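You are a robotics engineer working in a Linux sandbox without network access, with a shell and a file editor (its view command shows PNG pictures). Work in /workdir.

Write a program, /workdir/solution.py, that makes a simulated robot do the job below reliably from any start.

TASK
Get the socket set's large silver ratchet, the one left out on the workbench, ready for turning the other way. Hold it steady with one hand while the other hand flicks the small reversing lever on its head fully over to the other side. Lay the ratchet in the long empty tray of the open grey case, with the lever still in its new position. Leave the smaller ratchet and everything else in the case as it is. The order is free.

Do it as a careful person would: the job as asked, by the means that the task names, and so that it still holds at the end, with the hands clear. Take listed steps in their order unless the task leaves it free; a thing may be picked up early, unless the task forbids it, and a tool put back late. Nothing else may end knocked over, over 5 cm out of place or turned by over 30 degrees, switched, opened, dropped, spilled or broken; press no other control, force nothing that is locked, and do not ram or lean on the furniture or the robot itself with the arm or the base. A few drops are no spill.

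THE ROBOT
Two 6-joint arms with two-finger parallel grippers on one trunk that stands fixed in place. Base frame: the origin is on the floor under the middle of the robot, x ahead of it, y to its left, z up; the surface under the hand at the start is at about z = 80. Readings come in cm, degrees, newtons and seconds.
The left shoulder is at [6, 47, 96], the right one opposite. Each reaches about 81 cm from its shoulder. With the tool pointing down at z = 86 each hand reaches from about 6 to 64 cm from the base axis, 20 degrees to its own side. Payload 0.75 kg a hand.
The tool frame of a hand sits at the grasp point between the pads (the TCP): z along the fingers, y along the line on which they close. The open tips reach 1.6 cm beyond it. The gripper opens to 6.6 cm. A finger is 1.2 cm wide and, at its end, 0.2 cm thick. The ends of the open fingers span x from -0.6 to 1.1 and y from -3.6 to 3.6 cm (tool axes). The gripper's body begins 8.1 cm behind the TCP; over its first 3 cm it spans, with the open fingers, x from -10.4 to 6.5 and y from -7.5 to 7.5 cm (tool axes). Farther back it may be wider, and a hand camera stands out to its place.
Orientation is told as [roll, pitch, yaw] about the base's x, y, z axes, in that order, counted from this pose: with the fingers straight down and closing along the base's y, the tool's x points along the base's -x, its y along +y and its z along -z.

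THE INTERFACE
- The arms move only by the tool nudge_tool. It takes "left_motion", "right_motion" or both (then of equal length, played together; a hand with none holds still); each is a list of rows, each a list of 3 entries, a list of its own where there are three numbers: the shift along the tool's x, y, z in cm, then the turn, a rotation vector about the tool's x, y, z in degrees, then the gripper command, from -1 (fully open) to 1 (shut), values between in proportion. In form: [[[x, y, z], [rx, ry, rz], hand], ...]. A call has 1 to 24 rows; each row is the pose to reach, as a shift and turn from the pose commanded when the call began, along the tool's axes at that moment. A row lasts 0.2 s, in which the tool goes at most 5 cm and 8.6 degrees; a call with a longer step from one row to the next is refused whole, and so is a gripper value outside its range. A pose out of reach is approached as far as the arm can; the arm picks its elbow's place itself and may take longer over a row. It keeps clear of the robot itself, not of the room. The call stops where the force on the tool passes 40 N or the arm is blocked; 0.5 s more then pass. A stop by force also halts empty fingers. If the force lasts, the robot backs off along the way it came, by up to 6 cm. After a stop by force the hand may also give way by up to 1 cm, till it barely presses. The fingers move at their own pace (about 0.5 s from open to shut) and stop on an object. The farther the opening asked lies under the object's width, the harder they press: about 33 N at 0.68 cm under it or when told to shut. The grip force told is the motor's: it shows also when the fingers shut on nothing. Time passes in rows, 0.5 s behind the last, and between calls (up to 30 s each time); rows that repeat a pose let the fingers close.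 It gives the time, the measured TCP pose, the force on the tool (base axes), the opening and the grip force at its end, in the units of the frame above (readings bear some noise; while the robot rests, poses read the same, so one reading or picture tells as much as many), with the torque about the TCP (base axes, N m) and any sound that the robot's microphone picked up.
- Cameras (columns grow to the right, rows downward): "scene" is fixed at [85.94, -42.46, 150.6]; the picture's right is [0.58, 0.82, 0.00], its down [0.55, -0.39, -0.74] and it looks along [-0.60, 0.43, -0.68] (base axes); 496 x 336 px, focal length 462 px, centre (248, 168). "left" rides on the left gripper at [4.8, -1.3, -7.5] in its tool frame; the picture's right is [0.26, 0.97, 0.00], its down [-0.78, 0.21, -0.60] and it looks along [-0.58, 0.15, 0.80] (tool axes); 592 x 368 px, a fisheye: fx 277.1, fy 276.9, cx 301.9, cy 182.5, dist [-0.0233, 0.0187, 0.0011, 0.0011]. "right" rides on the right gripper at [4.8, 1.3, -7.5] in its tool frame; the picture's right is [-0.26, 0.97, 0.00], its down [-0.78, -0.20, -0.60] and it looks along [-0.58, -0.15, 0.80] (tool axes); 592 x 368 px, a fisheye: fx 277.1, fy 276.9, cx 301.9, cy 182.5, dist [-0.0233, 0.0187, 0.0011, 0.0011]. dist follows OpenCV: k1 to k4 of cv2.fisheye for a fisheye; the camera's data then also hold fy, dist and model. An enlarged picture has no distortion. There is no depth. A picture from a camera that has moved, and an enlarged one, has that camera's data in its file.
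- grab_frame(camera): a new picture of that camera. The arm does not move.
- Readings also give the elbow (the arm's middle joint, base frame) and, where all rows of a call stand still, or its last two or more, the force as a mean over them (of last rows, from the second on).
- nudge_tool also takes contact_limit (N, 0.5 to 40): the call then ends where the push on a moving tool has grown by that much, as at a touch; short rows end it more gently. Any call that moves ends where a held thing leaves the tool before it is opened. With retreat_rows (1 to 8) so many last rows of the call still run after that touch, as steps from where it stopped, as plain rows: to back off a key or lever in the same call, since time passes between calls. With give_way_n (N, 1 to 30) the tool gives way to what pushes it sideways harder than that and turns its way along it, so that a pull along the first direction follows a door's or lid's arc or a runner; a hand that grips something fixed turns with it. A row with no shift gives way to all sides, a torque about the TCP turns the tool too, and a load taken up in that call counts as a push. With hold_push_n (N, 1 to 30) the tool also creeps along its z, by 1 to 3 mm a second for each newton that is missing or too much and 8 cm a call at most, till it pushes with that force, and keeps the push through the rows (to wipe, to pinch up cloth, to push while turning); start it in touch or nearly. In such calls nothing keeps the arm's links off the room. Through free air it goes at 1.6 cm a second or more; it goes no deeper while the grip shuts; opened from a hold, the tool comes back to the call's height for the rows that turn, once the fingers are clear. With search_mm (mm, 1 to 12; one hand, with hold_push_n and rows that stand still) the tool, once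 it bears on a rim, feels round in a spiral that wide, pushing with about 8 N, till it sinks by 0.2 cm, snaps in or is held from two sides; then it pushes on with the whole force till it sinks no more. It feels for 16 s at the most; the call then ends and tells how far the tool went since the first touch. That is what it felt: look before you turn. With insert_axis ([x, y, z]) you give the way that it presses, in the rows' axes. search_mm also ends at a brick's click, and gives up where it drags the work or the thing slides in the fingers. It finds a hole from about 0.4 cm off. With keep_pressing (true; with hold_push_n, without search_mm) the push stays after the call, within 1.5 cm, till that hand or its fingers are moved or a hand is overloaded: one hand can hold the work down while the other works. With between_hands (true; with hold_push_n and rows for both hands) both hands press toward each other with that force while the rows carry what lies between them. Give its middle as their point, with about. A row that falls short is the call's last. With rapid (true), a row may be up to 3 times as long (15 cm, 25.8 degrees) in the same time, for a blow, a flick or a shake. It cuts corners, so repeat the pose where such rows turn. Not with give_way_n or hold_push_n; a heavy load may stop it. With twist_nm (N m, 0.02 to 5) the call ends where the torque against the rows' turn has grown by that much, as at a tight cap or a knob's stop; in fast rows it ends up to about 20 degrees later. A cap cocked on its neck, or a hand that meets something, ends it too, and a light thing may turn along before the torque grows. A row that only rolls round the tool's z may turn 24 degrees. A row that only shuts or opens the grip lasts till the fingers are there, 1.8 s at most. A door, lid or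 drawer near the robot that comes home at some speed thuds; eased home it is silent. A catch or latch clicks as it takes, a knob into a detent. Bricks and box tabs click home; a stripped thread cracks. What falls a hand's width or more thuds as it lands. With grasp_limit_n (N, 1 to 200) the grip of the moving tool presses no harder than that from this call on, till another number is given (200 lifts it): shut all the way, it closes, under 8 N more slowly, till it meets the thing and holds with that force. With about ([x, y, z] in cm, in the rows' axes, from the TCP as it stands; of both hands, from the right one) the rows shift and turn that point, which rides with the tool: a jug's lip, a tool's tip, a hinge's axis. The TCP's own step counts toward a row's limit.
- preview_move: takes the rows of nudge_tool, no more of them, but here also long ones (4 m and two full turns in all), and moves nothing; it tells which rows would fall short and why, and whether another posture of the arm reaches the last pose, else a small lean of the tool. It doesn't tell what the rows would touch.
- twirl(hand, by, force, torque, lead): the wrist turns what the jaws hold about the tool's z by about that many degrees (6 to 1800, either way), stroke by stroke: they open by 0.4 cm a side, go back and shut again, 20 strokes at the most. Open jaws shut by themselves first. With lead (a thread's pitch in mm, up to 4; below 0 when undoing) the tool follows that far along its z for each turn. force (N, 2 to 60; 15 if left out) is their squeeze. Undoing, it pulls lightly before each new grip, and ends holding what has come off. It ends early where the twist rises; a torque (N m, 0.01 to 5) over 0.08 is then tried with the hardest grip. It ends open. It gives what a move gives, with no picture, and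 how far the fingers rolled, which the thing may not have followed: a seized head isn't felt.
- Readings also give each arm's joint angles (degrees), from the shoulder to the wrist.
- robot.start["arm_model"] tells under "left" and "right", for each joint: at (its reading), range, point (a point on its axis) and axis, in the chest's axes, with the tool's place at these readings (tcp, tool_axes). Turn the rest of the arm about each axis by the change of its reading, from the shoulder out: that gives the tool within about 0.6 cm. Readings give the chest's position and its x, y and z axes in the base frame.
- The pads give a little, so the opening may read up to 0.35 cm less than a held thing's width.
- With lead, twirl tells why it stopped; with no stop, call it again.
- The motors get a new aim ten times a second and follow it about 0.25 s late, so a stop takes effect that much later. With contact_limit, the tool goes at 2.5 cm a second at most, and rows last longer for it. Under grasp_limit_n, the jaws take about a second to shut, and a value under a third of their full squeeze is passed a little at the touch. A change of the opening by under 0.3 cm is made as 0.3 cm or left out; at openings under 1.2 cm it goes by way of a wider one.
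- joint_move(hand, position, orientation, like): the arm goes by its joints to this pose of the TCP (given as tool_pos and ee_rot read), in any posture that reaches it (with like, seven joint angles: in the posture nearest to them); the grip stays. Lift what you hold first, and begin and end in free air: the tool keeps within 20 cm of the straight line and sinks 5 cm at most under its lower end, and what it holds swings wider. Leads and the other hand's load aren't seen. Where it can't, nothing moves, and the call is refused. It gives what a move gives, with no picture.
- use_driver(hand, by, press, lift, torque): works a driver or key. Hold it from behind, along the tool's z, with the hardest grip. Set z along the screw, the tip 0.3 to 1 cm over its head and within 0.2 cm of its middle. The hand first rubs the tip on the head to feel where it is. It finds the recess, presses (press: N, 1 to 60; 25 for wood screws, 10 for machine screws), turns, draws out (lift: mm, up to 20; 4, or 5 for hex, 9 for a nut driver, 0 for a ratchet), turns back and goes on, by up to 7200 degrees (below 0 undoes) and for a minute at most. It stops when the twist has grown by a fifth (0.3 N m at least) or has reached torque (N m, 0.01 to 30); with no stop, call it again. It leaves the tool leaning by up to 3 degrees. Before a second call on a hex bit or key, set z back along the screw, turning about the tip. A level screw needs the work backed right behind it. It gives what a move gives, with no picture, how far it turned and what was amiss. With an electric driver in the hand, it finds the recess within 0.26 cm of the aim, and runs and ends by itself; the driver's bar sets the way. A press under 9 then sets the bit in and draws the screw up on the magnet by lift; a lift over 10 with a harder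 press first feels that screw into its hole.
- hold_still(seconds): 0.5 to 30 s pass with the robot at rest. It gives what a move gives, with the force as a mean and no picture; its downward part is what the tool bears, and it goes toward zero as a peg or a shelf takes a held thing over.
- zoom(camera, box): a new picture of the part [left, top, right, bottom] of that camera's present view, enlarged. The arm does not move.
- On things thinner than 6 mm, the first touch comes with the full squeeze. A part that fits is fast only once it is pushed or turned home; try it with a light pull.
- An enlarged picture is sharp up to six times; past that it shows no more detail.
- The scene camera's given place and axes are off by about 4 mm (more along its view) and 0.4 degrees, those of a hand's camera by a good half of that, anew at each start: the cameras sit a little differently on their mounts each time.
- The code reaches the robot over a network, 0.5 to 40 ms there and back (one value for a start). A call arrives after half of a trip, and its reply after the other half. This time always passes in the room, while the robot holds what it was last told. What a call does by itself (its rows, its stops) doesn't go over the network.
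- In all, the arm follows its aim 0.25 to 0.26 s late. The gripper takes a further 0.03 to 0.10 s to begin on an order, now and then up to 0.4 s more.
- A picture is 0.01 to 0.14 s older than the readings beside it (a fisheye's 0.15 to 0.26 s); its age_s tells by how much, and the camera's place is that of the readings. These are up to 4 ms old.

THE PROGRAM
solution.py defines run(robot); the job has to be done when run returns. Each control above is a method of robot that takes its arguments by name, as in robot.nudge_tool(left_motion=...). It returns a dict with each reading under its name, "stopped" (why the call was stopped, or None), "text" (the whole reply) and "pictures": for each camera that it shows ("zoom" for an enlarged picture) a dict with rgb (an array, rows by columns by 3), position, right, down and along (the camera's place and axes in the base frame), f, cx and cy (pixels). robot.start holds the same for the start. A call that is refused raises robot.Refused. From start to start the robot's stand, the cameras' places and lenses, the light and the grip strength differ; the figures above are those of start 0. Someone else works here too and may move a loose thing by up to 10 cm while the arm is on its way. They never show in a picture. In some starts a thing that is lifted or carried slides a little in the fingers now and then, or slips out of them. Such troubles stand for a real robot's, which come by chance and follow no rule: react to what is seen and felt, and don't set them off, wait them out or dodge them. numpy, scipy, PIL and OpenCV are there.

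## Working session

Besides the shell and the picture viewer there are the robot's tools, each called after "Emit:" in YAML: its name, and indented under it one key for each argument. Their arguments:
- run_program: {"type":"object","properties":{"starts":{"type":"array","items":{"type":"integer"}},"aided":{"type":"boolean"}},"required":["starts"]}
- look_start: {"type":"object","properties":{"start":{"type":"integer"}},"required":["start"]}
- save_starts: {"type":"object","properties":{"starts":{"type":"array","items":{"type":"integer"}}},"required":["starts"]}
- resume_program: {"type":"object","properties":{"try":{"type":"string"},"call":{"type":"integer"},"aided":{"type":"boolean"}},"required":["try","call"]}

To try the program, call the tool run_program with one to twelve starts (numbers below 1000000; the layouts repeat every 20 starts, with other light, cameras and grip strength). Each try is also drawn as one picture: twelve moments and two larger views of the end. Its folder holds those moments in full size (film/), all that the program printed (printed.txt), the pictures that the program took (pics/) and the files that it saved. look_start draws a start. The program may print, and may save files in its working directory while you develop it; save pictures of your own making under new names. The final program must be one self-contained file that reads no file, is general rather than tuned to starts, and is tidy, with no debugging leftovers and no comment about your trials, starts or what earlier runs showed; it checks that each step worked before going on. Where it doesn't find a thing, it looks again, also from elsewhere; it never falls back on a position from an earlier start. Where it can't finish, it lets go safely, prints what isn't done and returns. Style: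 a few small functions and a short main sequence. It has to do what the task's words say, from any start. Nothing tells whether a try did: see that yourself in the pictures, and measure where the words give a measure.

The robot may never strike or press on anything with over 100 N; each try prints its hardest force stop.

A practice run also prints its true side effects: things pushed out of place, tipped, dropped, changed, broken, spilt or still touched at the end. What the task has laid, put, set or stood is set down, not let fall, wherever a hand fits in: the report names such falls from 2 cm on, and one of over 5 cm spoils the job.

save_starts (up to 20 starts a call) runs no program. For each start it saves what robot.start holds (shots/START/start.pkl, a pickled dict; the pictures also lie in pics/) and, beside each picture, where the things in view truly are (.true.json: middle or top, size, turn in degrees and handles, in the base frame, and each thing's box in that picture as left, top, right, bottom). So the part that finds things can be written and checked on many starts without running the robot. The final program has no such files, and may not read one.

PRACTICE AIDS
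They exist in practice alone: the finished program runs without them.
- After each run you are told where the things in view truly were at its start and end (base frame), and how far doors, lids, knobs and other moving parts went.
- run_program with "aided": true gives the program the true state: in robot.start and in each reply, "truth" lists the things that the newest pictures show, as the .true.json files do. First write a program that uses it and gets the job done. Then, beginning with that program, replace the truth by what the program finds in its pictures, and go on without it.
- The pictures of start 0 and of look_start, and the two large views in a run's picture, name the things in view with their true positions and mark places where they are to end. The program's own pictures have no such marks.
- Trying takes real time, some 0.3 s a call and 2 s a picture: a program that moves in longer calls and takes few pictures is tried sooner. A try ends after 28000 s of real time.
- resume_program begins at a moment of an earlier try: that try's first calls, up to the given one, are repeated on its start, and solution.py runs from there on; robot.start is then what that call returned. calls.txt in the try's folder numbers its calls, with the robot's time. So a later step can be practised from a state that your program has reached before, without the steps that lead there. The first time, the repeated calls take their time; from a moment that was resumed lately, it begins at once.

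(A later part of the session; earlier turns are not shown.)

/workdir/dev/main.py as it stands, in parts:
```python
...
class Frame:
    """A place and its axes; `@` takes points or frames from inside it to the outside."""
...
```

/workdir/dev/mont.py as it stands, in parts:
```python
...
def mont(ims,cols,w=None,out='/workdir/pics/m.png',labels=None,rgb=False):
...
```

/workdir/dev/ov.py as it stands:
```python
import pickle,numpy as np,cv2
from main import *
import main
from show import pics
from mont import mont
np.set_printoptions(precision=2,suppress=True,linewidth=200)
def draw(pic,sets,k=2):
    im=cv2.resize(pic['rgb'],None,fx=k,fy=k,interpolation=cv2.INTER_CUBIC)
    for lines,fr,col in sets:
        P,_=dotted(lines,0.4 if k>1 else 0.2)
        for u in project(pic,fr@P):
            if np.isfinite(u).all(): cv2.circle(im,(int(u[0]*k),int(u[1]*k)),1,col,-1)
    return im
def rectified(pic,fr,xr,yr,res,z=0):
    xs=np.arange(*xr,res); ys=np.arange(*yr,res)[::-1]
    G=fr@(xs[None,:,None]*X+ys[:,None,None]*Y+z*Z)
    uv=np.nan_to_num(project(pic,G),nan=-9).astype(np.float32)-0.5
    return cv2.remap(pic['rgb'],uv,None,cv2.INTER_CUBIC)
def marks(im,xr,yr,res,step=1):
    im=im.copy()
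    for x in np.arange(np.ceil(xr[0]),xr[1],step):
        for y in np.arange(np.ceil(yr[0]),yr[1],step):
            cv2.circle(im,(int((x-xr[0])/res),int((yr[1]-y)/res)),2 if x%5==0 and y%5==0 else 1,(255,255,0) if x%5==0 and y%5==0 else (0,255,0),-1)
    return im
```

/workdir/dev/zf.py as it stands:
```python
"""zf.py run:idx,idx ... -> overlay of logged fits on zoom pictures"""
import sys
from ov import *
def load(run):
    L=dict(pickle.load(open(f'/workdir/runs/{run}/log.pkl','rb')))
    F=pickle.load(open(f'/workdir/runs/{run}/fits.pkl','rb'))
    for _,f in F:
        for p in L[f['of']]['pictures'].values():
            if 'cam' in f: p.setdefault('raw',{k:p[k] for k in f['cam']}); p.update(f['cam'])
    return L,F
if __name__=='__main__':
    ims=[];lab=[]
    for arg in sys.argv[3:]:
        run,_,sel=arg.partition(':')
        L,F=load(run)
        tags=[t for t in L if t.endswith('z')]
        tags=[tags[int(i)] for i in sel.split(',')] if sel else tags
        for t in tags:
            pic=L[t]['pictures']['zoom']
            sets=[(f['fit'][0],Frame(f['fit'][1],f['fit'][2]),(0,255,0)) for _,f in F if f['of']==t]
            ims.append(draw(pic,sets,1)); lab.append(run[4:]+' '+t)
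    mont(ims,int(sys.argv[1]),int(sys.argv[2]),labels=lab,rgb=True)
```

```bash
cd /workdir/runs; grep -v "fit <\| search " 010_start7/notes.txt | cut -c1-170 | sed -n '216,480p' | grep -v "left \|let_go\|least_roll" | awk '!/right at/ || NR%1==0' | sed 's/ lag \[[^]]*\]//' | cut -c1-140 | head -190
```

```text
162     right at [ 25.69 -26.05 100.53] miss [-0.31 -0.05  0.53] F [9.0, 6.2, -2.2] w 6.57
163     right fingers 6.6 6.57 0.0 [ 25.68 -26.06 100.53] [9.2, 5.9, -1.1]
164 spot_tray <[62.35 -0.33 83.9 ] yaw -90.3 n [-0.  0.]> 
165     right at [57.99 -6.47 94.27] miss [-0.34 -0.16  0.37] F [-22.9, -13.8, -3.1] w 6.57
166 see_tray <[61.88 -0.51 84.45] yaw -90.3 n [ 0. -0.]> skew [-0.1  -2.83 -4.8 ]
166 search_ratchet <[ 48.66 -25.9   82.91] yaw 88.0 n [0.   0.06]> 0.18 
166 search_ratchet <[62.41  1.49 83.71] yaw -88.0 n [ 0.   -0.06]> 0.44 
167     right at [56.62 -2.13 96.23] miss [0.01 0.14 0.08] F [-23.2, -17.9, -3.4] w 6.57
168 search_ratchet <[61.54  1.25 83.71] yaw -91.0 n [-0.   -0.06]> 0.43 
169     right at [57.81 -6.67 92.35] miss [-0.04 -0.18 -2.1 ] F [19.4, 13.6, -4.5] w 6.57
170     right at [57.99 -6.58 94.69] miss [ 0.14 -0.09  0.24] F [26.5, 15.5, -0.9] w 6.57
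171 see_tray <[61.97 -0.48 84.64] yaw -90.3 n [-0. -0.]> skew [ 0.03 -2.95 -4.89]
172     right at [55.72 -2.62 96.08] miss [ 0.06 -0.19  0.  ] F [17.8, 12.5, -1.5] w 6.57
173 search_ratchet <[61.75  1.18 83.65] yaw -90.7 n [-0.   -0.06]> 0.39 
174     right at [58.03 -4.62 91.62] miss [ 0.14 -0.13  0.28] F [-0.1, 0.9, 5.1] w 6.57
175 search_ratchet <[61.86  1.14 83.59] yaw -90.7 n [-0.   -0.06]> 0.37 
176     right at [59.87 -4.57 87.05] miss [-0.02  0.12  0.42] F [-19.4, -13.5, 5.1] w 6.57
177 search_ratchet <[61.98  0.87 83.45] yaw -89.9 n [ 0.   -0.06]> 0.34 
178     right fingers 3.0 2.98 0.0 [59.84 -4.62 86.66] [-15.8, -9.2, 3.7]
179     right at [61.56 -4.64 84.16] miss [0.22 0.05 0.41] F [-23.4, -13.9, 6.1] w 2.94
180     right at [61.72 -4.74 84.02] miss [ 0.38 -0.05  0.27] F [1.7, -0.3, 6.0] w 2.85
181     right at [61.65 -4.73 83.98] miss [ 0.31 -0.04  0.23] F [8.3, 4.2, 4.0] w 2.77
182     right at [61.54 -4.71 83.99] miss [ 0.2  -0.02  0.24] F [15.2, 9.7, 3.0] w 2.7
183     right fingers 2.0 1.86 0.1 [61.22 -4.77 83.67] [4.1, 2.6, 5.7]
184     right at [61.21 -4.75 83.67] miss [-0.01  0.02  0.15] F [-16.2, -9.7, 5.8] w 1.88
185     right at [61.22 -4.75 83.67] miss [0.01 0.   0.15] F [-14.8, -10.6, 8.1] w 1.9
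186     right at [61.22 -4.74 83.67] miss [0.   0.01 0.15] F [7.0, 2.3, 10.9] w 1.9
186 touch right True [61.22 -4.74 83.67] lowest 82.03
187     right fingers 0 0.0 26.2 [60.78 -4.64 82.67] [-0.2, -0.1, 3.5]
188 grasp TROUBLE the ratchet is not in the hand
188 transfer TROUBLE the ratchet is not in the hand
191     right fingers 2.2 2.01 0.1 [61.34 -5.05 83.32] [17.8, 9.3, -1.6]
192     right at [59.54 -7.07 85.55] miss [-0.43 -0.04 -0.96] F [24.8, 16.0, -4.9] w 2.2
193     right at [59.82 -7.12 86.05] miss [-0.15 -0.09 -0.46] F [4.3, 2.5, -8.2] w 2.2
194     right fingers 3.5 3.5 0.1 [60.04 -7.08 86.5 ] [19.9, 14.3, -5.6]
195     right at [58.67 -8.47 88.77] miss [-0.33  0.09 -0.12] F [22.5, 13.5, -5.6] w 3.5
196     right fingers 6.6 6.59 0.1 [58.62 -8.59 88.71] [21.5, 13.7, -4.1]
196 release None 
197     right at [58.46 -8.67 91.56] miss [-0.16 -0.08 -0.44] F [0.6, 1.3, -9.2] w 6.59
198     right at [ 25.78 -26.14 100.71] miss [-0.22 -0.14  0.71] F [11.3, 7.3, -0.3] w 6.59
199     right fingers 6.6 6.59 0.1 [ 25.76 -26.15 100.7 ] [9.9, 7.0, -1.6]
200 TRUE ratchet [64.6, -4.6, 81.7] -83.0 160 [80.2, 83.2]
200 TRUE lever [63.6, 1.6, 81.2] [-0.33, -0.03, -0.94] 23.3
200 spot_tray <[62.15 -0.48 83.9 ] yaw -90.2 n [-0.  0.]> 
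201     right at [58.08 -6.54 94.02] miss [-0.05 -0.07  0.12] F [-22.0, -14.8, -2.1] w 6.59
202 see_tray <[61.7  -0.65 84.41] yaw -90.2 n [-0. -0.]> skew [-0.17 -2.91 -4.87]
202 search_ratchet <[48.49 -4.07 82.87] yaw 88.0 n [0.   0.06]> 0.18 
202 search_ratchet <[64.3   1.31 83.67] yaw -84.0 n [ 0.01 -0.06]> 0.34 
203     right at [58.69 -2.98 95.87] miss [-0.09 -0.13 -0.24] F [-25.7, -18.0, -4.6] w 6.59
204 search_ratchet <[63.82  1.19 83.67] yaw -84.0 n [ 0.01 -0.06]> 0.38 
205     right at [57.72 -7.03 91.93] miss [ 0.04 -0.39 -2.48] F [25.9, 17.8, -1.3] w 6.59
206     right at [57.59 -6.76 94.2 ] miss [-0.09 -0.12 -0.21] F [15.3, 7.9, -4.1] w 6.59
207 see_tray <[61.73 -0.64 84.63] yaw -90.2 n [-0. -0.]> skew [-0.12 -2.93 -4.84]
208     right at [58.44 -2.94 96.69] miss [0.07 0.18 0.6 ] F [-25.4, -17.4, -5.9] w 6.59
209 search_ratchet <[63.9   1.15 83.66] yaw -84.0 n [ 0.01 -0.06]> 0.36 
210     right at [60.71 -5.09 91.78] miss [ 0.06 -0.16  0.39] F [3.9, 3.6, 5.9] w 6.59
211 search_ratchet <[64.06  1.36 83.64] yaw -84.0 n [ 0.01 -0.06]> 0.36 
212     right at [62.71 -4.48 86.51] miss [-0.17  0.15 -0.23] F [-27.5, -15.8, 0.6] w 6.59
213 search_ratchet <[64.11  1.56 83.56] yaw -84.8 n [ 0.01 -0.06]> 0.30 
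213 grasp TROUBLE the ratchet is not where it was seen
213 transfer TROUBLE the ratchet is not where it was seen
216     right at [62.67 -4.52 90.87] miss [-0.04 -0.04 -1.13] F [0.7, -0.3, -8.0] w 6.59
217     right at [ 26.24 -26.09 101.3 ] miss [ 0.24 -0.09  1.3 ] F [11.5, 7.4, 0.8] w 6.59
218     right fingers 6.6 6.59 0.1 [ 26.22 -26.1  101.29] [11.0, 7.3, 0.4]
219 spot_tray <[62.15 -0.48 83.9 ] yaw -90.2 n [-0.  0.]> 
220     right at [57.91 -6.36 93.84] miss [-0.22  0.11 -0.06] F [-22.4, -15.3, -2.2] w 6.59
221 see_tray <[61.72 -0.66 84.46] yaw -90.2 n [-0. -0.]> skew [-0.2  -2.95 -4.86]
221 search_ratchet <[ 48.5  -26.08  82.92] yaw 88.0 n [0.   0.06]> 0.19 
221 search_ratchet <[64.32  1.31 83.72] yaw -84.0 n [ 0.01 -0.06]> 0.34 
222     right at [58.68 -2.84 96.23] miss [-0.11  0.01  0.08] F [-25.8, -18.5, -4.2] w 6.59
223 search_ratchet <[63.96  1.19 83.72] yaw -84.0 n [ 0.01 -0.06]> 0.38 
224     right at [57.29 -6.31 92.35] miss [-0.41  0.33 -2.11] F [25.7, 17.2, -0.9] w 6.59
225     right at [57.72 -6.78 94.41] miss [ 0.02 -0.14 -0.05] F [3.3, 2.0, -7.9] w 6.59
226 see_tray <[61.73 -0.66 84.52] yaw -90.2 n [-0. -0.]> skew [-0.21 -2.9  -4.88]
227     right at [58.49 -3.19 96.28] miss [ 0.01 -0.01  0.15] F [-25.4, -17.5, -3.4] w 6.59
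228 search_ratchet <[63.88  1.23 83.7 ] yaw -84.0 n [ 0.01 -0.06]> 0.37 
229     right at [60.6  -4.85 91.55] miss [-0.03  0.07  0.12] F [2.6, 2.7, 6.7] w 6.59
230 search_ratchet <[63.94  1.24 83.68] yaw -84.1 n [ 0.01 -0.06]> 0.35 
231     right at [62.76 -4.73 86.45] miss [-0.07 -0.02 -0.36] F [-27.7, -15.7, 1.3] w 6.59
232 search_ratchet <[63.85  0.59 83.62] yaw -81.8 n [ 0.01 -0.06]> 0.29 
232 grasp TROUBLE the ratchet is not where it was seen
232 transfer TROUBLE the ratchet is not where it was seen
235     right at [62.71 -4.77 91.35] miss [-0.05 -0.04 -0.65] F [16.1, 8.5, -3.8] w 6.59
236     right at [ 25.94 -26.   100.79] miss [-0.06  0.    0.79] F [9.8, 7.9, 1.1] w 6.59
237     right fingers 6.6 6.59 0.1 [ 25.92 -26.02 100.77] [9.5, 7.3, 0.3]
238 spot_tray <[62.15 -0.48 83.9 ] yaw -90.2 n [-0.  0.]> 
239     right at [57.9  -6.58 93.95] miss [-0.23 -0.11  0.05] F [-22.4, -14.7, -2.5] w 6.59
240 see_tray <[61.74 -0.62 84.48] yaw -90.2 n [-0. -0.]> skew [-0.28 -2.87 -4.87]
240 search_ratchet <[50.83 23.36 82.94] yaw -100.0 n [-0.01 -0.06]> 0.18 
240 search_ratchet <[64.34  1.34 83.74] yaw -84.0 n [ 0.01 -0.06]> 0.34 
241     right at [58.63 -2.83 96.12] miss [-0.18 -0.01 -0.06] F [-25.0, -17.1, -4.2] w 6.59
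242 search_ratchet <[63.86  1.22 83.74] yaw -84.0 n [ 0.01 -0.06]> 0.38 
243     right at [57.54 -6.78 92.43] miss [-0.18 -0.17 -2.05] F [18.8, 12.8, -4.5] w 6.59
244     right at [57.48 -6.77 93.91] miss [-0.24 -0.16 -0.57] F [7.7, 5.8, -6.2] w 6.59
245 see_tray <[61.71 -0.61 84.51] yaw -90.2 n [-0. -0.]> skew [-0.14 -2.91 -4.9 ]
246     right at [58.54 -3.12 96.28] miss [ 0.14 -0.01  0.13] F [-24.6, -17.1, -5.4] w 6.59
247 search_ratchet <[64.05  1.15 83.72] yaw -84.2 n [ 0.01 -0.06]> 0.36 
248     right at [60.61 -4.9  91.25] miss [-0.1  0.  -0.2] F [-25.4, -14.9, -0.4] w 6.59
249 search_ratchet <[63.89  1.27 83.69] yaw -84.1 n [ 0.01 -0.06]> 0.36 
250     right at [62.95 -4.5  87.44] miss [0.16 0.17 0.61] F [6.0, 4.3, 3.6] w 6.59
251 search_ratchet <[64.25  1.4  83.64] yaw -84.7 n [ 0.01 -0.06]> 0.31 
252     right fingers 3.0 3.0 0.1 [62.98 -4.54 87.4 ] [-3.9, -2.3, 2.7]
253     right at [64.16 -4.5  83.52] miss [-0.18 -0.05 -0.36] F [-8.9, -5.8, 5.1] w 3.0
254     right at [64.57 -4.51 84.28] miss [ 0.23 -0.06  0.4 ] F [-10.0, -5.7, -4.3] w 3.0
255     right at [64.43 -4.71 83.67] miss [ 0.09 -0.26 -0.21] F [-5.0, -3.4, -4.1] w 3.0
256     right fingers 2.0 1.99 0.2 [64.44 -4.67 83.89] [20.6, 11.7, -4.2]
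257     right at [64.46 -4.68 83.91] miss [ 0.02 -0.01  0.17] F [-8.4, -6.7, -3.5] w 1.99
258     right at [64.49 -4.67 83.86] miss [0.03 0.01 0.1 ] F [9.5, 4.8, -1.2] w 1.99
259     right at [64.51 -4.64 83.86] miss [0.02 0.03 0.15] F [13.5, 7.7, -1.6] w 2.01
259 touch right True [64.51 -4.64 83.86] lowest 82.16
260     right fingers 0 0.0 25.3 [64.44 -4.52 83.98] [11.0, 6.1, -0.4]
261 grasp TROUBLE the ratchet is not in the hand
261 transfer TROUBLE the ratchet is not in the hand
264     right fingers 2.2 2.2 0.1 [64.46 -4.53 83.92] [-6.4, -3.1, 0.3]
265     right at [62.75 -6.86 85.88] miss [-0.16 -0.12 -0.99] F [27.8, 15.4, -5.9] w 2.2
266     right at [62.92 -6.81 86.7 ] miss [ 0.01 -0.07 -0.17] F [27.5, 14.5, -5.9] w 2.2
267     right fingers 3.5 3.5 0.0 [62.96 -6.84 86.79] [11.1, 6.3, -6.1]
268     right at [61.8  -8.42 88.72] miss [ 0.01  0.08 -0.27] F [25.6, 14.2, -4.0] w 3.5
269     right fingers 6.6 6.59 0.1 [61.8  -8.44 88.74] [22.8, 13.0, -4.7]
269 release None 
270     right at [61.77 -8.57 91.97] miss [-0.03 -0.13 -0.03] F [0.2, 0.8, -8.5] w 6.59
271     right at [ 25.99 -25.99 101.16] miss [-0.01  0.01  1.16] F [11.8, 7.2, 1.0] w 6.59
272     right fingers 6.6 6.59 0.0 [ 25.97 -26.01 101.14] [11.0, 7.6, 0.7]
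273 TRUE ratchet [65.3, -4.5, 81.7] -88.0 178 [80.7, 82.7]
273 TRUE lever [65.0, 1.8, 81.1] [-0.03, 0.01, -1.0] 23.3
273 spot_tray <[62.16 -0.49 83.9 ] yaw -90.2 n [-0.  0.]> 
274     right at [58.02 -6.62 93.82] miss [-0.11 -0.15 -0.08] F [-21.5, -13.9, -1.0] w 6.59
275 see_tray <[61.75 -0.67 84.45] yaw -90.2 n [-0. -0.]> skew [-0.23 -2.9  -4.93]
275 search_ratchet <[50.83 23.32 82.92] yaw -100.0 n [-0.01 -0.06]> 0.18 
275 search_ratchet <[65.28  1.57 83.72] yaw -88.0 n [ 0.   -0.06]> 0.22 
276     right at [59.58 -2.33 96.01] miss [ 0.1  -0.14 -0.14] F [-26.1, -18.7, -4.8] w 6.59
277 search_ratchet <[64.92  1.21 83.72] yaw -88.0 n [ 0.   -0.06]> 0.48 
278     right at [57.25 -6.71 92.05] miss [-0.48 -0.05 -2.4 ] F [25.2, 16.3, -1.5] w 6.59
279     right at [57.66 -6.86 94.13] miss [-0.07 -0.2  -0.32] F [1.1, 0.9, -7.9] w 6.59
280 see_tray <[61.74 -0.59 84.53] yaw -90.2 n [-0. -0.]> skew [-0.24 -2.89 -4.84]
281     right at [59.04 -2.9  96.31] miss [-0.04 -0.08  0.36] F [-25.7, -19.1, -4.1] w 6.59
282 search_ratchet <[65.11  1.34 83.52] yaw -89.6 n [ 0.   -0.06]> 0.46 
283     right at [61.15 -4.75 89.83] miss [-0.2  -0.2  -1.32] F [-18.0, -10.8, 2.0] w 6.59
284     right at [61.56 -4.63 90.83] miss [ 0.21 -0.08 -0.32] F [-2.2, -1.0, -7.3] w 6.59
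285 search_ratchet <[65.4   1.45 83.4 ] yaw -90.0 n [ 0.   -0.06]> 0.38 
286     right at [63.31 -4.32 86.26] miss [-0.2   0.02 -0.2 ] F [-6.5, -3.1, 4.2] w 6.59
287 search_ratchet <[65.4   0.92 83.29] yaw -87.8 n [ 0.   -0.06]> 0.33 
288     right fingers 3.0 3.0 0.1 [63.35 -4.35 86.19] [-27.6, -14.2, 1.7]
289     right at [64.9  -4.37 83.55] miss [-0.07  0.05 -0.04] F [-29.5, -15.7, 5.4] w 2.94
290     right fingers 2.0 1.96 0.0 [65.07 -4.47 83.42] [-24.0, -13.9, 3.4]
291     right at [65.15 -4.44 83.41] miss [0.08 0.03 0.14] F [-15.8, -8.9, 4.3] w 1.96
292     right at [65.15 -4.45 83.38] miss [ 0.   -0.01  0.12] F [-20.3, -11.2, 5.0] w 1.96
293     right at [65.17 -4.44 83.39] miss [0.02 0.01 0.16] F [-18.1, -10.4, 6.1] w 1.96
293 touch right True [65.17 -4.44 83.39] lowest 81.87
294     right fingers 0 1.08 33.3 [65.03 -4.28 83.34] [-7.9, -5.6, 8.2]
296 TRUE ratchet [65.3, -4.3, 81.7] -87.0 176 [80.6, 82.8]
296 TRUE lever [65.1, 2.0, 81.2] [0.07, 0.02, -1.0] 23.8
296 search_ratchet <[65.8   1.51 83.24] yaw -90.8 n [-0.   -0.06]> 0.27 
296 grasp <[65.56  1.55 83.1 ] yaw -88.5 n [-0.   -0.06]> 
297 !! stopped in row 5 (right hand): the force on the tool passed its limit at 40 N (the readings are from after the stop); the commanded p
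297     right at [63.13 -4.47 83.81] miss [ 0.23 -0.39 -4.62] F [-4.6, -2.7, 1.6] w 1.08
298 !! stopped in row 5 (right hand): the force on the tool passed its limit at 40 N (the readings are from after the stop); the commanded p
298     right at [62.52 -4.76 83.76] miss [-0.38 -0.68 -4.67] F [-6.8, -3.4, -1.2] w 1.08
299     right at [62.32 -4.14 85.08] miss [-0.58 -0.06 -3.35] F [15.8, 9.4, -16.5] w 1.08
300 !! stopped in row 2 (right hand): the force on the tool passed its limit at 40 N (the readings are from after the stop); the commanded p
300     right at [62.26 -4.24 84.88] miss [-0.64 -0.16 -3.55] F [-24.6, -14.7, -2.5] w 1.08
300 transfer TROUBLE the right hand does not get to its place
303     right at [62.27 -4.23 84.37] miss [ 0.01  0.01 -0.21] F [1.8, 0.7, 3.0] w 1.08
304     right at [62.21 -4.28 83.87] miss [-0.06 -0.05 -0.2 ] F [5.1, 2.6, 2.2] w 1.08
305     right at [62.17 -4.28 83.59] miss [-0.04  0.    0.02] F [-1.5, -1.1, 2.8] w 1.08
306     right at [62.29 -4.15 83.45] miss [0.12 0.13 0.16] F [19.3, 11.5, 5.5] w 1.08
307     right at [62.29 -4.15 83.46] miss [0.   0.   0.31] F [-21.9, -13.9, 3.5] w 1.08
308     right at [62.34 -4.12 83.46] miss [0.05 0.03 0.3 ] F [-25.7, -15.2, 4.8] w 1.08
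309     right at [62.36 -4.1  83.47] miss [0.02 0.02 0.31] F [-24.4, -15.5, 6.5] w 1.08
309 touch right True [62.36 -4.1  83.47] lowest 80.00
311     right fingers 2.2 2.19 0.1 [62.67 -3.81 84.55] [-12.3, -6.6, -2.1]
312     right at [60.93 -5.94 86.76] miss [-0.4  -0.1  -0.97] F [29.8, 19.3, -4.7] w 2.19
313     right at [61.32 -5.9  87.81] miss [-0.01 -0.06  0.08] F [18.1, 10.5, -5.8] w 2.19
314     right fingers 3.5 3.5 0.1 [61.44 -6.   88.05] [-2.3, -1.2, -7.8]
315     right at [60.52 -7.58 90.24] miss [ 0.1  -0.05 -0.18] F [20.8, 12.6, -3.0] w 3.5
316     right fingers 6.6 6.59 0.0 [60.58 -7.7  90.3 ] [13.6, 9.1, -4.8]
316 release None 
317     right at [ 25.76 -26.   100.41] miss [-0.24  0.    0.41] F [11.0, 7.9, -0.6] w 6.59
318     right fingers 6.6 6.59 0.0 [ 25.74 -26.01 100.39] [10.4, 7.1, -0.4]
319 TRUE ratchet [63.1, -4.1, 81.7] -88.0 178 [80.7, 82.7]
319 TRUE lever [62.9, 2.2, 81.1] [-0.03, 0.01, -1.0] 23.4
319 spot_tray <[62.17 -0.48 83.9 ] yaw -90.2 n [-0.  0.]> 
320     right at [58.4  -6.58 94.85] miss [ 0.25 -0.11  0.95] F [-22.6, -14.5, -3.2] w 6.59
321 see_tray <[61.76 -0.62 84.48] yaw -90.2 n [-0. -0.]> skew [-0.34 -2.88 -4.87]
321 search_ratchet <[ 48.55 -26.04  82.94] yaw 88.0 n [0.   0.06]> 0.18 
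321 search_ratchet <[63.55  1.88 83.74] yaw -88.0 n [ 0.   -0.06]> 0.39 
322     right at [57.59 -1.96 96.23] miss [-0.16 -0.07  0.05] F [-24.9, -18.1, -5.0] w 6.59
323 search_ratchet <[62.71  1.64 83.74] yaw -88.0 n [ 0.   -0.06]> 0.58 
324     right at [57.69 -6.62 92.63] miss [-0.05 -0.01 -1.85] F [24.5, 16.2, -1.9] w 6.59
325 see_tray <[61.78 -0.63 84.48] yaw -90.2 n [-0. -0.]> skew [-0.21 -3.04 -5.  ]
```

```bash
cd /workdir/runs; echo S4; grep -v "fit <\| search \|right at\|right fing" 010_start4/notes.txt | sed 's/ lag \[[^]]*\]//' | cut -c1-150 | sed -n '18,75p'; echo S5; grep -B3 -A3 '!! stop' 010_start5/notes.txt | cut -c1-200; echo S9;  grep -v "fit <\| search \|right at\|right fing" 010_start9/notes.txt | cut -c1-170 | sed -n '18,130p'
```

```text
S4
 28 search_ratchet <[37.91 -3.1  81.85] yaw -80.3 n [ 0.01 -0.06]> 0.36 
 28 grasp <[37.78 -2.95 81.84] yaw -79.9 n [ 0.01 -0.06]> 
 29     left fingers 5.4 5.4 0.1 [ 25.79  26.22 100.11] [-2.4, -0.2, -5.2]
 30     left at [37.34 -2.19 88.13] miss [-0.3  -0.03 -0.1 ] F [-12.0, 16.3, 0.1] w 5.4
 31 TRUE ratchet [39.3, -9.5, 81.4] -80.0 4 [79.9, 82.8]
 31 see_head  
 31 lever_angle -24 
 31 see_fingertip [-0.15  2.6   1.67] 
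 32     left at [40.03 -3.93 86.33] miss [-0.47 -0.06 -0.13] F [-18.8, 19.1, 0.8] w 5.4
 33 see_head  tip at [ 0.03 -0.44  2.96]
 34     left at [40.42 -3.93 84.84] miss [-0.01 -0.1   0.05] F [-3.1, 2.8, 5.0] w 5.4
 35 see_head  tip at [0.05 0.07 1.59]
 36     left at [40.46 -3.83 83.99] miss [ 0.11 -0.05  0.11] F [3.3, -4.4, 4.9] w 5.4
 37 TRUE ratchet [39.3, -9.4, 81.4] -80.0 4 [79.9, 82.8]
 37 see_head  tip at [-0.03  0.11  0.49]
 38     left at [40.49 -3.8  83.85] miss [0.03 0.03 0.01] F [3.0, -4.6, 4.4] w 5.4
 39     left at [40.5  -3.79 83.65] miss [ 0.01  0.01 -0.05] F [3.2, -4.3, 5.4] w 5.4
 40     left at [40.51 -3.78 83.58] miss [0.01 0.01 0.08] F [2.3, -2.4, 5.1] w 5.4
 41     left at [40.53 -3.8  83.57] miss [ 0.02 -0.02  0.14] F [1.4, -1.9, 6.9] w 5.4
 42     left at [40.54 -3.8  83.57] miss [0.01 0.   0.15] F [-0.9, 1.5, 8.6] w 5.43
 43     left at [40.55 -3.81 83.56] miss [ 0.01 -0.01  0.14] F [-1.5, 2.9, 8.1] w 5.43
 43 touch left True [40.55 -3.81 83.56] lowest 82.99
 44 TRUE ratchet [39.3, -9.4, 81.3] -80.0 4 [79.9, 82.8]
 44 see_head  tip at [-0.04  0.16  0.04]
 45     left fingers 4.63 4.65 1.4 [40.55 -3.94 83.56] [0.6, -0.2, 8.8]
 46     left fingers 4.23 4.31 1.7 [40.47 -3.98 83.55] [3.8, -2.9, 8.7]
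 47     left fingers 3.83 3.86 2.4 [40.36 -3.95 83.53] [-2.0, 2.1, 9.2]
 48     left fingers 3.43 3.5 0.7 [40.22 -3.96 83.56] [-13.4, 10.6, 5.8]
 49     left fingers 3.03 3.05 2.4 [40.12 -3.96 83.58] [-15.1, 13.1, 7.0]
 50     left fingers 2.63 2.77 3.4 [40.11 -3.98 83.58] [-14.7, 10.8, 9.7]
 51     left fingers 2.23 2.38 3.6 [40.13 -4.01 83.59] [-12.3, 8.1, 8.6]
 52     left fingers 1.83 1.9 4.3 [40.16 -4.05 83.59] [-10.4, 4.0, 10.6]
 53 !! None [('heard', 'click')]
 53     left fingers 1.43 1.48 2.9 [40.39 -4.   83.62] [-15.2, 8.3, 7.6]
 55     left fingers 2.43 2.44 0.1 [40.21 -4.07 83.61] [-14.1, 14.1, 0.4]
 56     left at [40.03 -3.93 84.71] miss [-0.18  0.14 -1.9 ] F [1.2, -3.3, -7.7] w 2.44
 57     left at [40.31 -4.15 86.8 ] miss [ 0.1  -0.08  0.19] F [20.0, -22.3, -2.5] w 2.44
 58     left fingers 5.4 5.43 0.0 [40.36 -4.16 86.84] [15.5, -17.8, -2.9]
 59     left at [38.34 -2.23 88.64] miss [-0.01  0.16  0.23] F [15.0, -16.7, -2.7] w 5.43
 60 TRUE ratchet [39.6, -9.6, 81.3] -81.0 3 [80.0, 82.7]
 60 TRUE lever [38.6, -3.4, 82.4] [0.01, -0.06, 1.0] 24.0
 60 see_head  tip at [-0.14 -2.39  5.14]
 60 lever_angle TROUBLE the lever cannot be made out
 60 reverse_lever TROUBLE the lever cannot be made out
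 61     left at [38.14 -2.03 91.58] miss [-0.2   0.2  -0.42] F [-0.4, 1.9, -8.6] w 5.43
 62     left at [ 25.94  26.01 100.62] miss [-0.06  0.01  0.62] F [9.5, -7.3, 1.2] w 5.43
 63     left fingers 6.6 6.61 0.0 [ 25.94  26.03 100.62] [-1.2, 0.6, -0.3]
 63 let_go None 
 66 touch right True [ 39.56 -10.03  81.45] lowest 80.00
 72 release None 
 75 let_go None 
 76 TRUE ratchet [39.6, -9.4, 81.3] -81.0 3 [80.0, 82.7]
 76 TRUE lever [38.6, -3.2, 82.4] [0.01, -0.06, 1.0] 24.0
 76 spot_tray <[62.61 -4.95 83.9 ] yaw -90.0 n [ 0. -0.]> 
 78 see_tray <[61.69 -5.02 83.59] yaw -90.0 n [0. 0.]> skew [-0.83  0.65  2.55]
 78 search_ratchet <[37.68 -3.22 82.05] yaw -76.0 n [ 0.01 -0.06]> 0.46 
 78 least_roll 0 
 80 search_ratchet <[38.32 -3.46 82.05] yaw -82.0 n [ 0.01 -0.06]> 0.56 
S5
 26     right at [ 35.3  -15.07  82.02] miss [0.02 0.   0.15] lag [-0.12  0.98  0.4   0.3  -0.67 -0.52] F [-1.8, -2.7, 9.3] w 2.03
 27     right at [ 35.32 -15.07  82.02] miss [0.02 0.   0.15] lag [-0.05  1.19  0.33  0.09 -0.75 -0.19] F [0.9, -3.0, 12.1] w 2.05
 27 touch right True [ 35.32 -15.07  82.02] lowest 81.14
 28 !! stopped in row 1 (right hand): the force on the tool passed its limit at 40 N (the readings are from after the stop); the commanded pose is now the measured one []
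 28     right fingers 0 1.29 0.1 [ 35.23 -15.04  82.02] [-2.5, -0.7, -0.8]
 30 TRUE lever [33.4, -8.2, 82.4] [0.02, -0.05, 1.0] -24.0
 30 search_ratchet <[34.23 -8.3  82.54] yaw -80.8 n [ 0.01 -0.06]> 0.34 
S9
 27 search_ratchet <[38.24 -3.78 81.77] yaw -81.0 n [ 0.01 -0.06]> 0.34 
 27 grasp <[38.13 -3.71 81.79] yaw -80.3 n [ 0.01 -0.06]> 
 28     left fingers 5.4 5.41 0.1 [25.9  26.17 99.99] [6.9, -2.3, -1.1]
 29     left at [37.74 -2.97 88.22] miss [-0.25 -0.05  0.04] lag [ 0.29  0.68 -0.28 -0.53 -0.23  0.66] F [-11.9, 15.9, -0.1] w 5.41
 30 TRUE ratchet [39.1, -9.5, 81.4] -80.0 5 [79.9, 82.9]
 30 see_head  
 30 lever_angle -24 
 30 see_fingertip [-0.23  2.78  1.73] 
 31     left at [39.98 -3.62 87.49] miss [-0.42 -0.05 -0.12] lag [-0.14  0.84 -0.66  0.08  0.2  -0.19] F [-16.5, 17.3, 0.0] w 5.41
 32 see_head  tip at [-0.29 -0.39  2.16]
 33     left at [40.35 -3.99 86.72] miss [ 0.08 -0.06  0.02] lag [-0.07  0.69 -0.4  -0.12  0.17  0.07] F [-16.6, 17.4, 1.1] w 5.41
 34 see_head  tip at [0.08 0.04 1.6 ]
 35     left at [40.42 -3.93 85.89] miss [ 0.11 -0.06  0.16] lag [-0.09  0.72  0.35  0.12 -0.32 -0.7 ] F [1.8, -1.9, 5.6] w 5.41
 36 see_head  tip at [0.13 0.03 0.73]
 37     left at [40.42 -3.88 85.67] miss [ 0.    0.05 -0.07] lag [-0.06  0.66  0.36  0.16 -0.42 -0.67] F [-4.7, 5.4, 5.2] w 5.41
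 38     left at [40.43 -3.91 85.67] miss [ 0.01 -0.03  0.15] lag [-0.07  0.8   0.36  0.14 -0.4  -0.72] F [-1.6, 0.6, 6.4] w 5.41
 39     left at [40.46 -3.96 85.67] miss [ 0.03 -0.05  0.15] lag [-0.04  0.86  0.47 -0.01 -0.45 -0.61] F [-4.0, 5.0, 7.3] w 5.41
 40     left at [40.46 -3.97 85.66] miss [ 0.   -0.01  0.14] lag [-0.06  0.98  0.52  0.06 -0.54 -0.82] F [-8.7, 10.2, 7.7] w 5.41
 40 touch left True [40.46 -3.97 85.66] lowest 84.67
 41 see_head  tip at [0.21 0.09 0.48]
 42     left at [40.43 -3.83 87.14] miss [-0.03  0.14 -1.52] lag [ 0.02 -2.27  0.35 -0.27 -0.35  0.17] F [-1.7, 0.1, -8.3] w 5.41
 43     left at [40.66 -3.95 88.84] miss [0.2  0.02 0.18] lag [ 0.11 -2.17  0.52 -0.04 -0.26 -0.27] F [20.1, -21.0, -1.6] w 5.41
 44     left fingers 5.4 5.41 0.0 [40.65 -3.95 88.86] [19.6, -20.7, -2.9]
 45     left at [38.18 -2.25 90.21] miss [-0.03  0.03  0.23] lag [ 0.15 -1.78  0.28  0.1  -0.12  0.02] F [15.2, -17.6, -3.3] w 5.41
 46 see_head  tip at [-0.34 -1.96  5.35]
 46 lever_angle -24 
 46 see_fingertip [-0.2   2.78  1.72] 
 47     left at [40.13 -3.53 87.43] miss [-0.07  0.22 -0.32] lag [ 0.12  0.52 -0.22 -0.23 -0.19  0.11] F [-16.4, 17.9, 0.6] w 5.41
 48 see_head  tip at [-0.4  -0.38  2.06]
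 49     left at [40.44 -3.91 86.82] miss [0.07 0.06 0.05] lag [ 0.17  0.7  -0.46 -0.11  0.09 -0.1 ] F [-16.1, 18.0, 0.7] w 5.41
 50 see_head  tip at [0.01 0.12 1.73]
 51     left at [40.2  -3.93 85.71] miss [-0.11 -0.09  0.02] lag [ 0.02  0.83 -0.04 -0.17  0.23 -0.18] F [2.5, -3.7, 6.2] w 5.41
 52 see_head  tip at [ 0.25 -0.2   0.69]
 53     left at [40.19 -3.94 85.63] miss [-0.01 -0.01  0.07] lag [ 0.05  0.84  0.05 -0.3   0.03 -0.13] F [-15.4, 15.7, 3.1] w 5.38
 54     left at [40.19 -3.95 85.62] miss [ 0.   -0.01  0.14] lag [ 0.03  0.86  0.33 -0.12 -0.3  -0.28] F [-9.2, 9.0, 5.0] w 5.41
 55     left at [40.19 -3.96 85.62] miss [ 0.   -0.01  0.15] lag [ 0.03  0.95  0.45 -0.05 -0.49 -0.41] F [-8.3, 8.8, 5.9] w 5.41
 56     left at [40.19 -3.97 85.62] miss [ 0.   -0.01  0.15] lag [ 0.04  1.07  0.49 -0.12 -0.6  -0.25] F [-6.1, 6.2, 8.1] w 5.41
 56 touch left True [40.19 -3.97 85.62] lowest 84.53
 57 see_head  tip at [ 0.31 -0.19  0.69]
 58     left at [40.18 -3.94 87.99] miss [-0.01  0.03 -0.63] lag [ 0.13 -1.98 -0.55 -0.48  0.14  0.47] F [0.2, -0.7, -9.4] w 5.41
 59     left fingers 5.4 5.41 0.1 [40.23 -3.95 88.08] [1.9, -2.5, -8.4]
 60     left at [38.41 -2.24 90.26] miss [ 0.17 -0.02  0.49] lag [ 0.19 -1.71  0.49  0.07 -0.39  0.09] F [13.8, -16.3, -2.9] w 5.41
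 61 see_head  tip at [-0.46 -1.71  5.4 ]
 61 lever_angle -24 
 61 see_fingertip [-0.22  2.79  1.72] 
 62     left at [40.02 -3.91 87.84] miss [-0.14 -0.07  0.03] lag [ 0.01  0.64 -0.36 -0.11 -0.06 -0.09] F [-16.8, 18.1, -0.1] w 5.41
 63 see_head  tip at [-0.05 -0.26  2.69]
 64     left at [40.22 -3.9  86.49] miss [-0.    0.05 -0.07] lag [-0.02  0.79 -0.76  0.05  0.06 -0.08] F [-15.5, 17.1, 1.7] w 5.41
 65 see_head  tip at [ 0.06 -0.11  1.48]
 66     left at [40.38 -3.91 85.78] miss [ 0.05 -0.09  0.17] lag [ 0.04  0.72 -0.37 -0.22 -0.19  0.07] F [-13.0, 11.9, 2.7] w 5.41
 67 see_head  tip at [ 0.17 -0.03  0.72]
 68     left at [40.43 -3.95 85.78] miss [ 0.05 -0.04  0.15] lag [ 0.04  0.84 -0.34 -0.2  -0.1  -0.  ] F [-4.5, 5.0, 2.8] w 5.41
 69     left at [40.47 -3.99 85.77] miss [ 0.04 -0.04  0.14] lag [ 0.06  0.86 -0.15 -0.23 -0.22  0.02] F [-1.5, 2.3, 4.2] w 5.41
 70     left at [40.48 -4.02 85.68] miss [ 0.01 -0.03  0.06] lag [ 0.04  0.84  0.03 -0.19 -0.34 -0.07] F [-5.0, 4.9, 5.2] w 5.41
 71     left at [40.49 -4.03 85.67] miss [ 0.01 -0.01  0.14] lag [ 0.06  0.97  0.02 -0.24 -0.37 -0.17] F [-7.3, 8.1, 6.1] w 5.41
 71 touch left True [40.49 -4.03 85.67] lowest 84.57
 72 see_head  tip at [0.27 0.08 0.49]
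 73     left at [40.51 -3.91 87.95] miss [ 0.02  0.12 -0.72] lag [ 0.12 -2.1  -0.15 -0.08 -0.17  0.04] F [3.3, -3.9, -7.2] w 5.41
 74     left fingers 5.4 5.41 0.0 [40.52 -3.92 88.04] [4.0, -5.1, -6.8]
 75     left at [38.33 -2.16 90.11] miss [0.11 0.11 0.11] lag [ 0.39 -1.86  0.39 -0.49 -0.25  0.56] F [14.5, -17.4, -2.6] w 5.41
 76 see_head  tip at [-0.39 -1.83  5.31]
 76 lever_angle -24 
 76 see_fingertip [-0.21  2.76  1.73] 
 77     left at [40.14 -3.79 87.67] miss [-0.06 -0.02 -0.08] lag [-0.14  0.62 -0.27  0.24  0.07 -0.22] F [-16.3, 17.4, 0.3] w 5.41
 78 see_head  tip at [-0.23 -0.23  2.33]
 79     left at [40.28 -4.02 86.7 ] miss [-0.01 -0.03 -0.02] lag [-0.11  0.36  0.18  0.15 -0.38 -0.59] F [-16.9, 17.7, 1.3] w 5.41
 80 see_head  tip at [ 0.15 -0.    1.59]
 81     left at [40.37 -3.97 86.15] miss [ 0.08 -0.15  0.41] lag [-0.1   0.57  0.57 -0.04 -0.39  0.03] F [2.6, -4.1, 5.2] w 5.41
 82 see_head  tip at [0.18 0.04 1.08]
 83     left at [40.36 -3.97 85.81] miss [-0.01  0.   -0.19] lag [-0.1   0.28  0.79 -0.03 -0.55 -0.11] F [-0.5, 0.5, 3.9] w 5.41
 84     left at [40.4 -4.  85.8] miss [ 0.04 -0.03  0.14] lag [-0.09  0.39  0.82 -0.04 -0.5  -0.07] F [-0.1, -0.5, 6.1] w 5.41
 85     left at [40.44 -3.97 85.68] miss [0.04 0.03 0.03] lag [ 0.01  0.46  0.68 -0.3  -0.41  0.01] F [6.6, -6.0, 7.7] w 5.41
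 86     left at [40.45 -3.98 85.68] miss [ 0.01 -0.01  0.15] lag [ 0.04  0.56  0.75 -0.37 -0.54 -0.01] F [7.2, -6.5, 8.2] w 5.41
 87     left at [40.45 -3.99 85.67] miss [ 0.   -0.01  0.14] lag [ 0.06  0.67  0.78 -0.44 -0.64 -0.02] F [4.4, -4.3, 9.9] w 5.44
 87 touch left True [40.45 -3.99 85.67] lowest 84.56
 88 TRUE lever [38.0, -3.3, 82.4] [-0.07, -0.07, 1.0] -24.0
 88 see_head  tip at [0.22 0.02 0.45]
 89     left at [40.45 -3.78 87.67] miss [ 0.    0.21 -1.  ] lag [ 0.11 -2.13 -0.39 -0.27  0.15  0.15] F [0.1, -1.0, -8.4] w 5.41
 90     left at [40.53 -3.92 88.78] miss [0.08 0.07 0.11] lag [ 0.18 -2.03 -0.33 -0.07  0.04 -0.24] F [-0.1, 0.0, -8.0] w 5.41
 91     left fingers 5.4 5.41 0.0 [40.52 -3.96 88.83] [1.0, -1.5, -7.8]
 92     left at [38.24 -2.32 90.15] miss [-0.02 -0.02  0.12] lag [ 0.3  -1.83  0.46 -0.26 -0.35  0.45] F [15.1, -17.3, -3.4] w 5.41
 93 TRUE ratchet [39.2, -9.5, 81.4] -80.0 5 [79.9, 82.9]
 93 see_head  tip at [-0.27 -1.84  5.29]
 93 lever_angle -24 
 93 see_fingertip [-0.23  2.77  1.72] 
 94     left at [40.3  -3.66 88.08] miss [0.12 0.17 0.27] lag [ 0.11  0.71 -0.72 -0.4   0.15  0.29] F [-15.6, 18.6, -0.6] w 5.41
 95 see_head  tip at [-0.41 -0.11  2.7 ]
 96     left at [40.47 -4.01 86.87] miss [0.19 0.01 0.12] lag [ 0.32  0.73 -0.52 -0.13  0.23  0.07] F [-16.1, 18.8, -0.5] w 5.41
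 97 see_head  tip at [0.07 0.2  1.78]
 98     left at [40.16 -3.84 85.61] miss [-0.13  0.01 -0.08] lag [-0.06  0.74  0.3   0.17 -0.35 -0.56] F [-9.0, 8.4, 3.9] w 5.41
 99 see_head  tip at [ 0.16 -0.25  0.66]
100     left at [40.17 -3.84 85.61] miss [0.01 0.   0.15] lag [-0.06  0.83  0.42  0.22 -0.54 -0.67] F [-7.9, 8.7, 6.6] w 5.41
101     left at [40.17 -3.87 85.6 ] miss [ 0.   -0.03  0.14] lag [-0.06  0.94  0.45  0.18 -0.58 -0.62] F [-5.6, 7.1, 7.3] w 5.41
102     left at [40.22 -3.93 85.6 ] miss [ 0.05 -0.06  0.15] lag [-0.01  1.02  0.5  -0.08 -0.51 -0.5 ] F [-1.5, 1.9, 8.6] w 5.41
102 touch left True [40.22 -3.93 85.6 ] lowest 84.47
103 TRUE ratchet [39.2, -9.5, 81.4] -80.0 6 [79.9, 82.9]
103 see_head  tip at [ 0.26 -0.16  0.68]
104     left at [40.33 -3.94 88.13] miss [ 0.11 -0.01 -0.47] lag [ 0.1  -2.32  0.35 -0.24 -0.29 -0.01] F [7.5, -8.7, -6.5] w 5.41
105     left fingers 5.4 5.41 0.0 [40.33 -3.96 88.19] [7.6, -8.5, -6.5]
106     left at [38.26 -2.32 90.28] miss [ 0.01 -0.11  0.53] lag [ 0.21 -1.87  0.61 -0.23 -0.53  0.21] F [15.1, -18.1, -1.9] w 5.41
107 see_head  tip at [-0.36 -1.93  5.42]
107 lever_angle -24 
107 reverse_lever TROUBLE the lever did not go over
108     left at [ 25.9   26.14 100.46] miss [-0.1   0.14  0.46] lag [ 0.63 -0.6   0.16 -0.78 -0.17  0.85] F [10.5, -8.0, 0.7] w 5.41
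109     left fingers 6.6 6.59 0.0 [ 25.83  26.21 100.41] [10.3, -4.9, 0.3]
109 let_go None 
112 touch right True [ 39.55 -10.33  81.47] lowest 80.00
118 release None 
121 let_go None 
122 TRUE ratchet [39.3, -9.4, 81.3] -80.0 3 [80.0, 82.7]
122 TRUE lever [38.2, -3.2, 82.4] [0.01, -0.06, 1.0] -24.0
122 spot_tray <[62.29 -4.66 83.9 ] yaw -90.3 n [-0.  0.]> 
124 see_tray <[61.86 -5.26 83.5 ] yaw -90.3 n [-0.  0.]> skew [ 0.16 -0.25 -0.35]
```

```bash
cd /workdir/dev; cat > zz.py <<'EOF'
"""zz.py cols w run:tag,tag -> zoom pictures by call number with fits"""
from zf import *
ims=[];lab=[]
for arg in sys.argv[3:]:
    run,_,sel=arg.partition(':')
    L,F=load(run)
    for n in sel.split(','):
        t=next(t for t in L if t.rstrip('leftrighzscn')==n and L[t].get('pictures'))
        pic=list(L[t]['pictures'].values())[0]
        sets=[(f['fit'][0],Frame(f['fit'][1],f['fit'][2]),(0,255,0)) for _,f in F if f['of']==t]
        ims.append(draw(pic,sets,1 if t.endswith('z') else 2)); lab.append(run[4:]+' '+t)
mont(ims,int(sys.argv[1]),int(sys.argv[2]),labels=lab,rgb=True)
EOF
python zz.py 3 600 010_start9:29,40,56 010_start4:30,43,59
```

```text
(no output)
```

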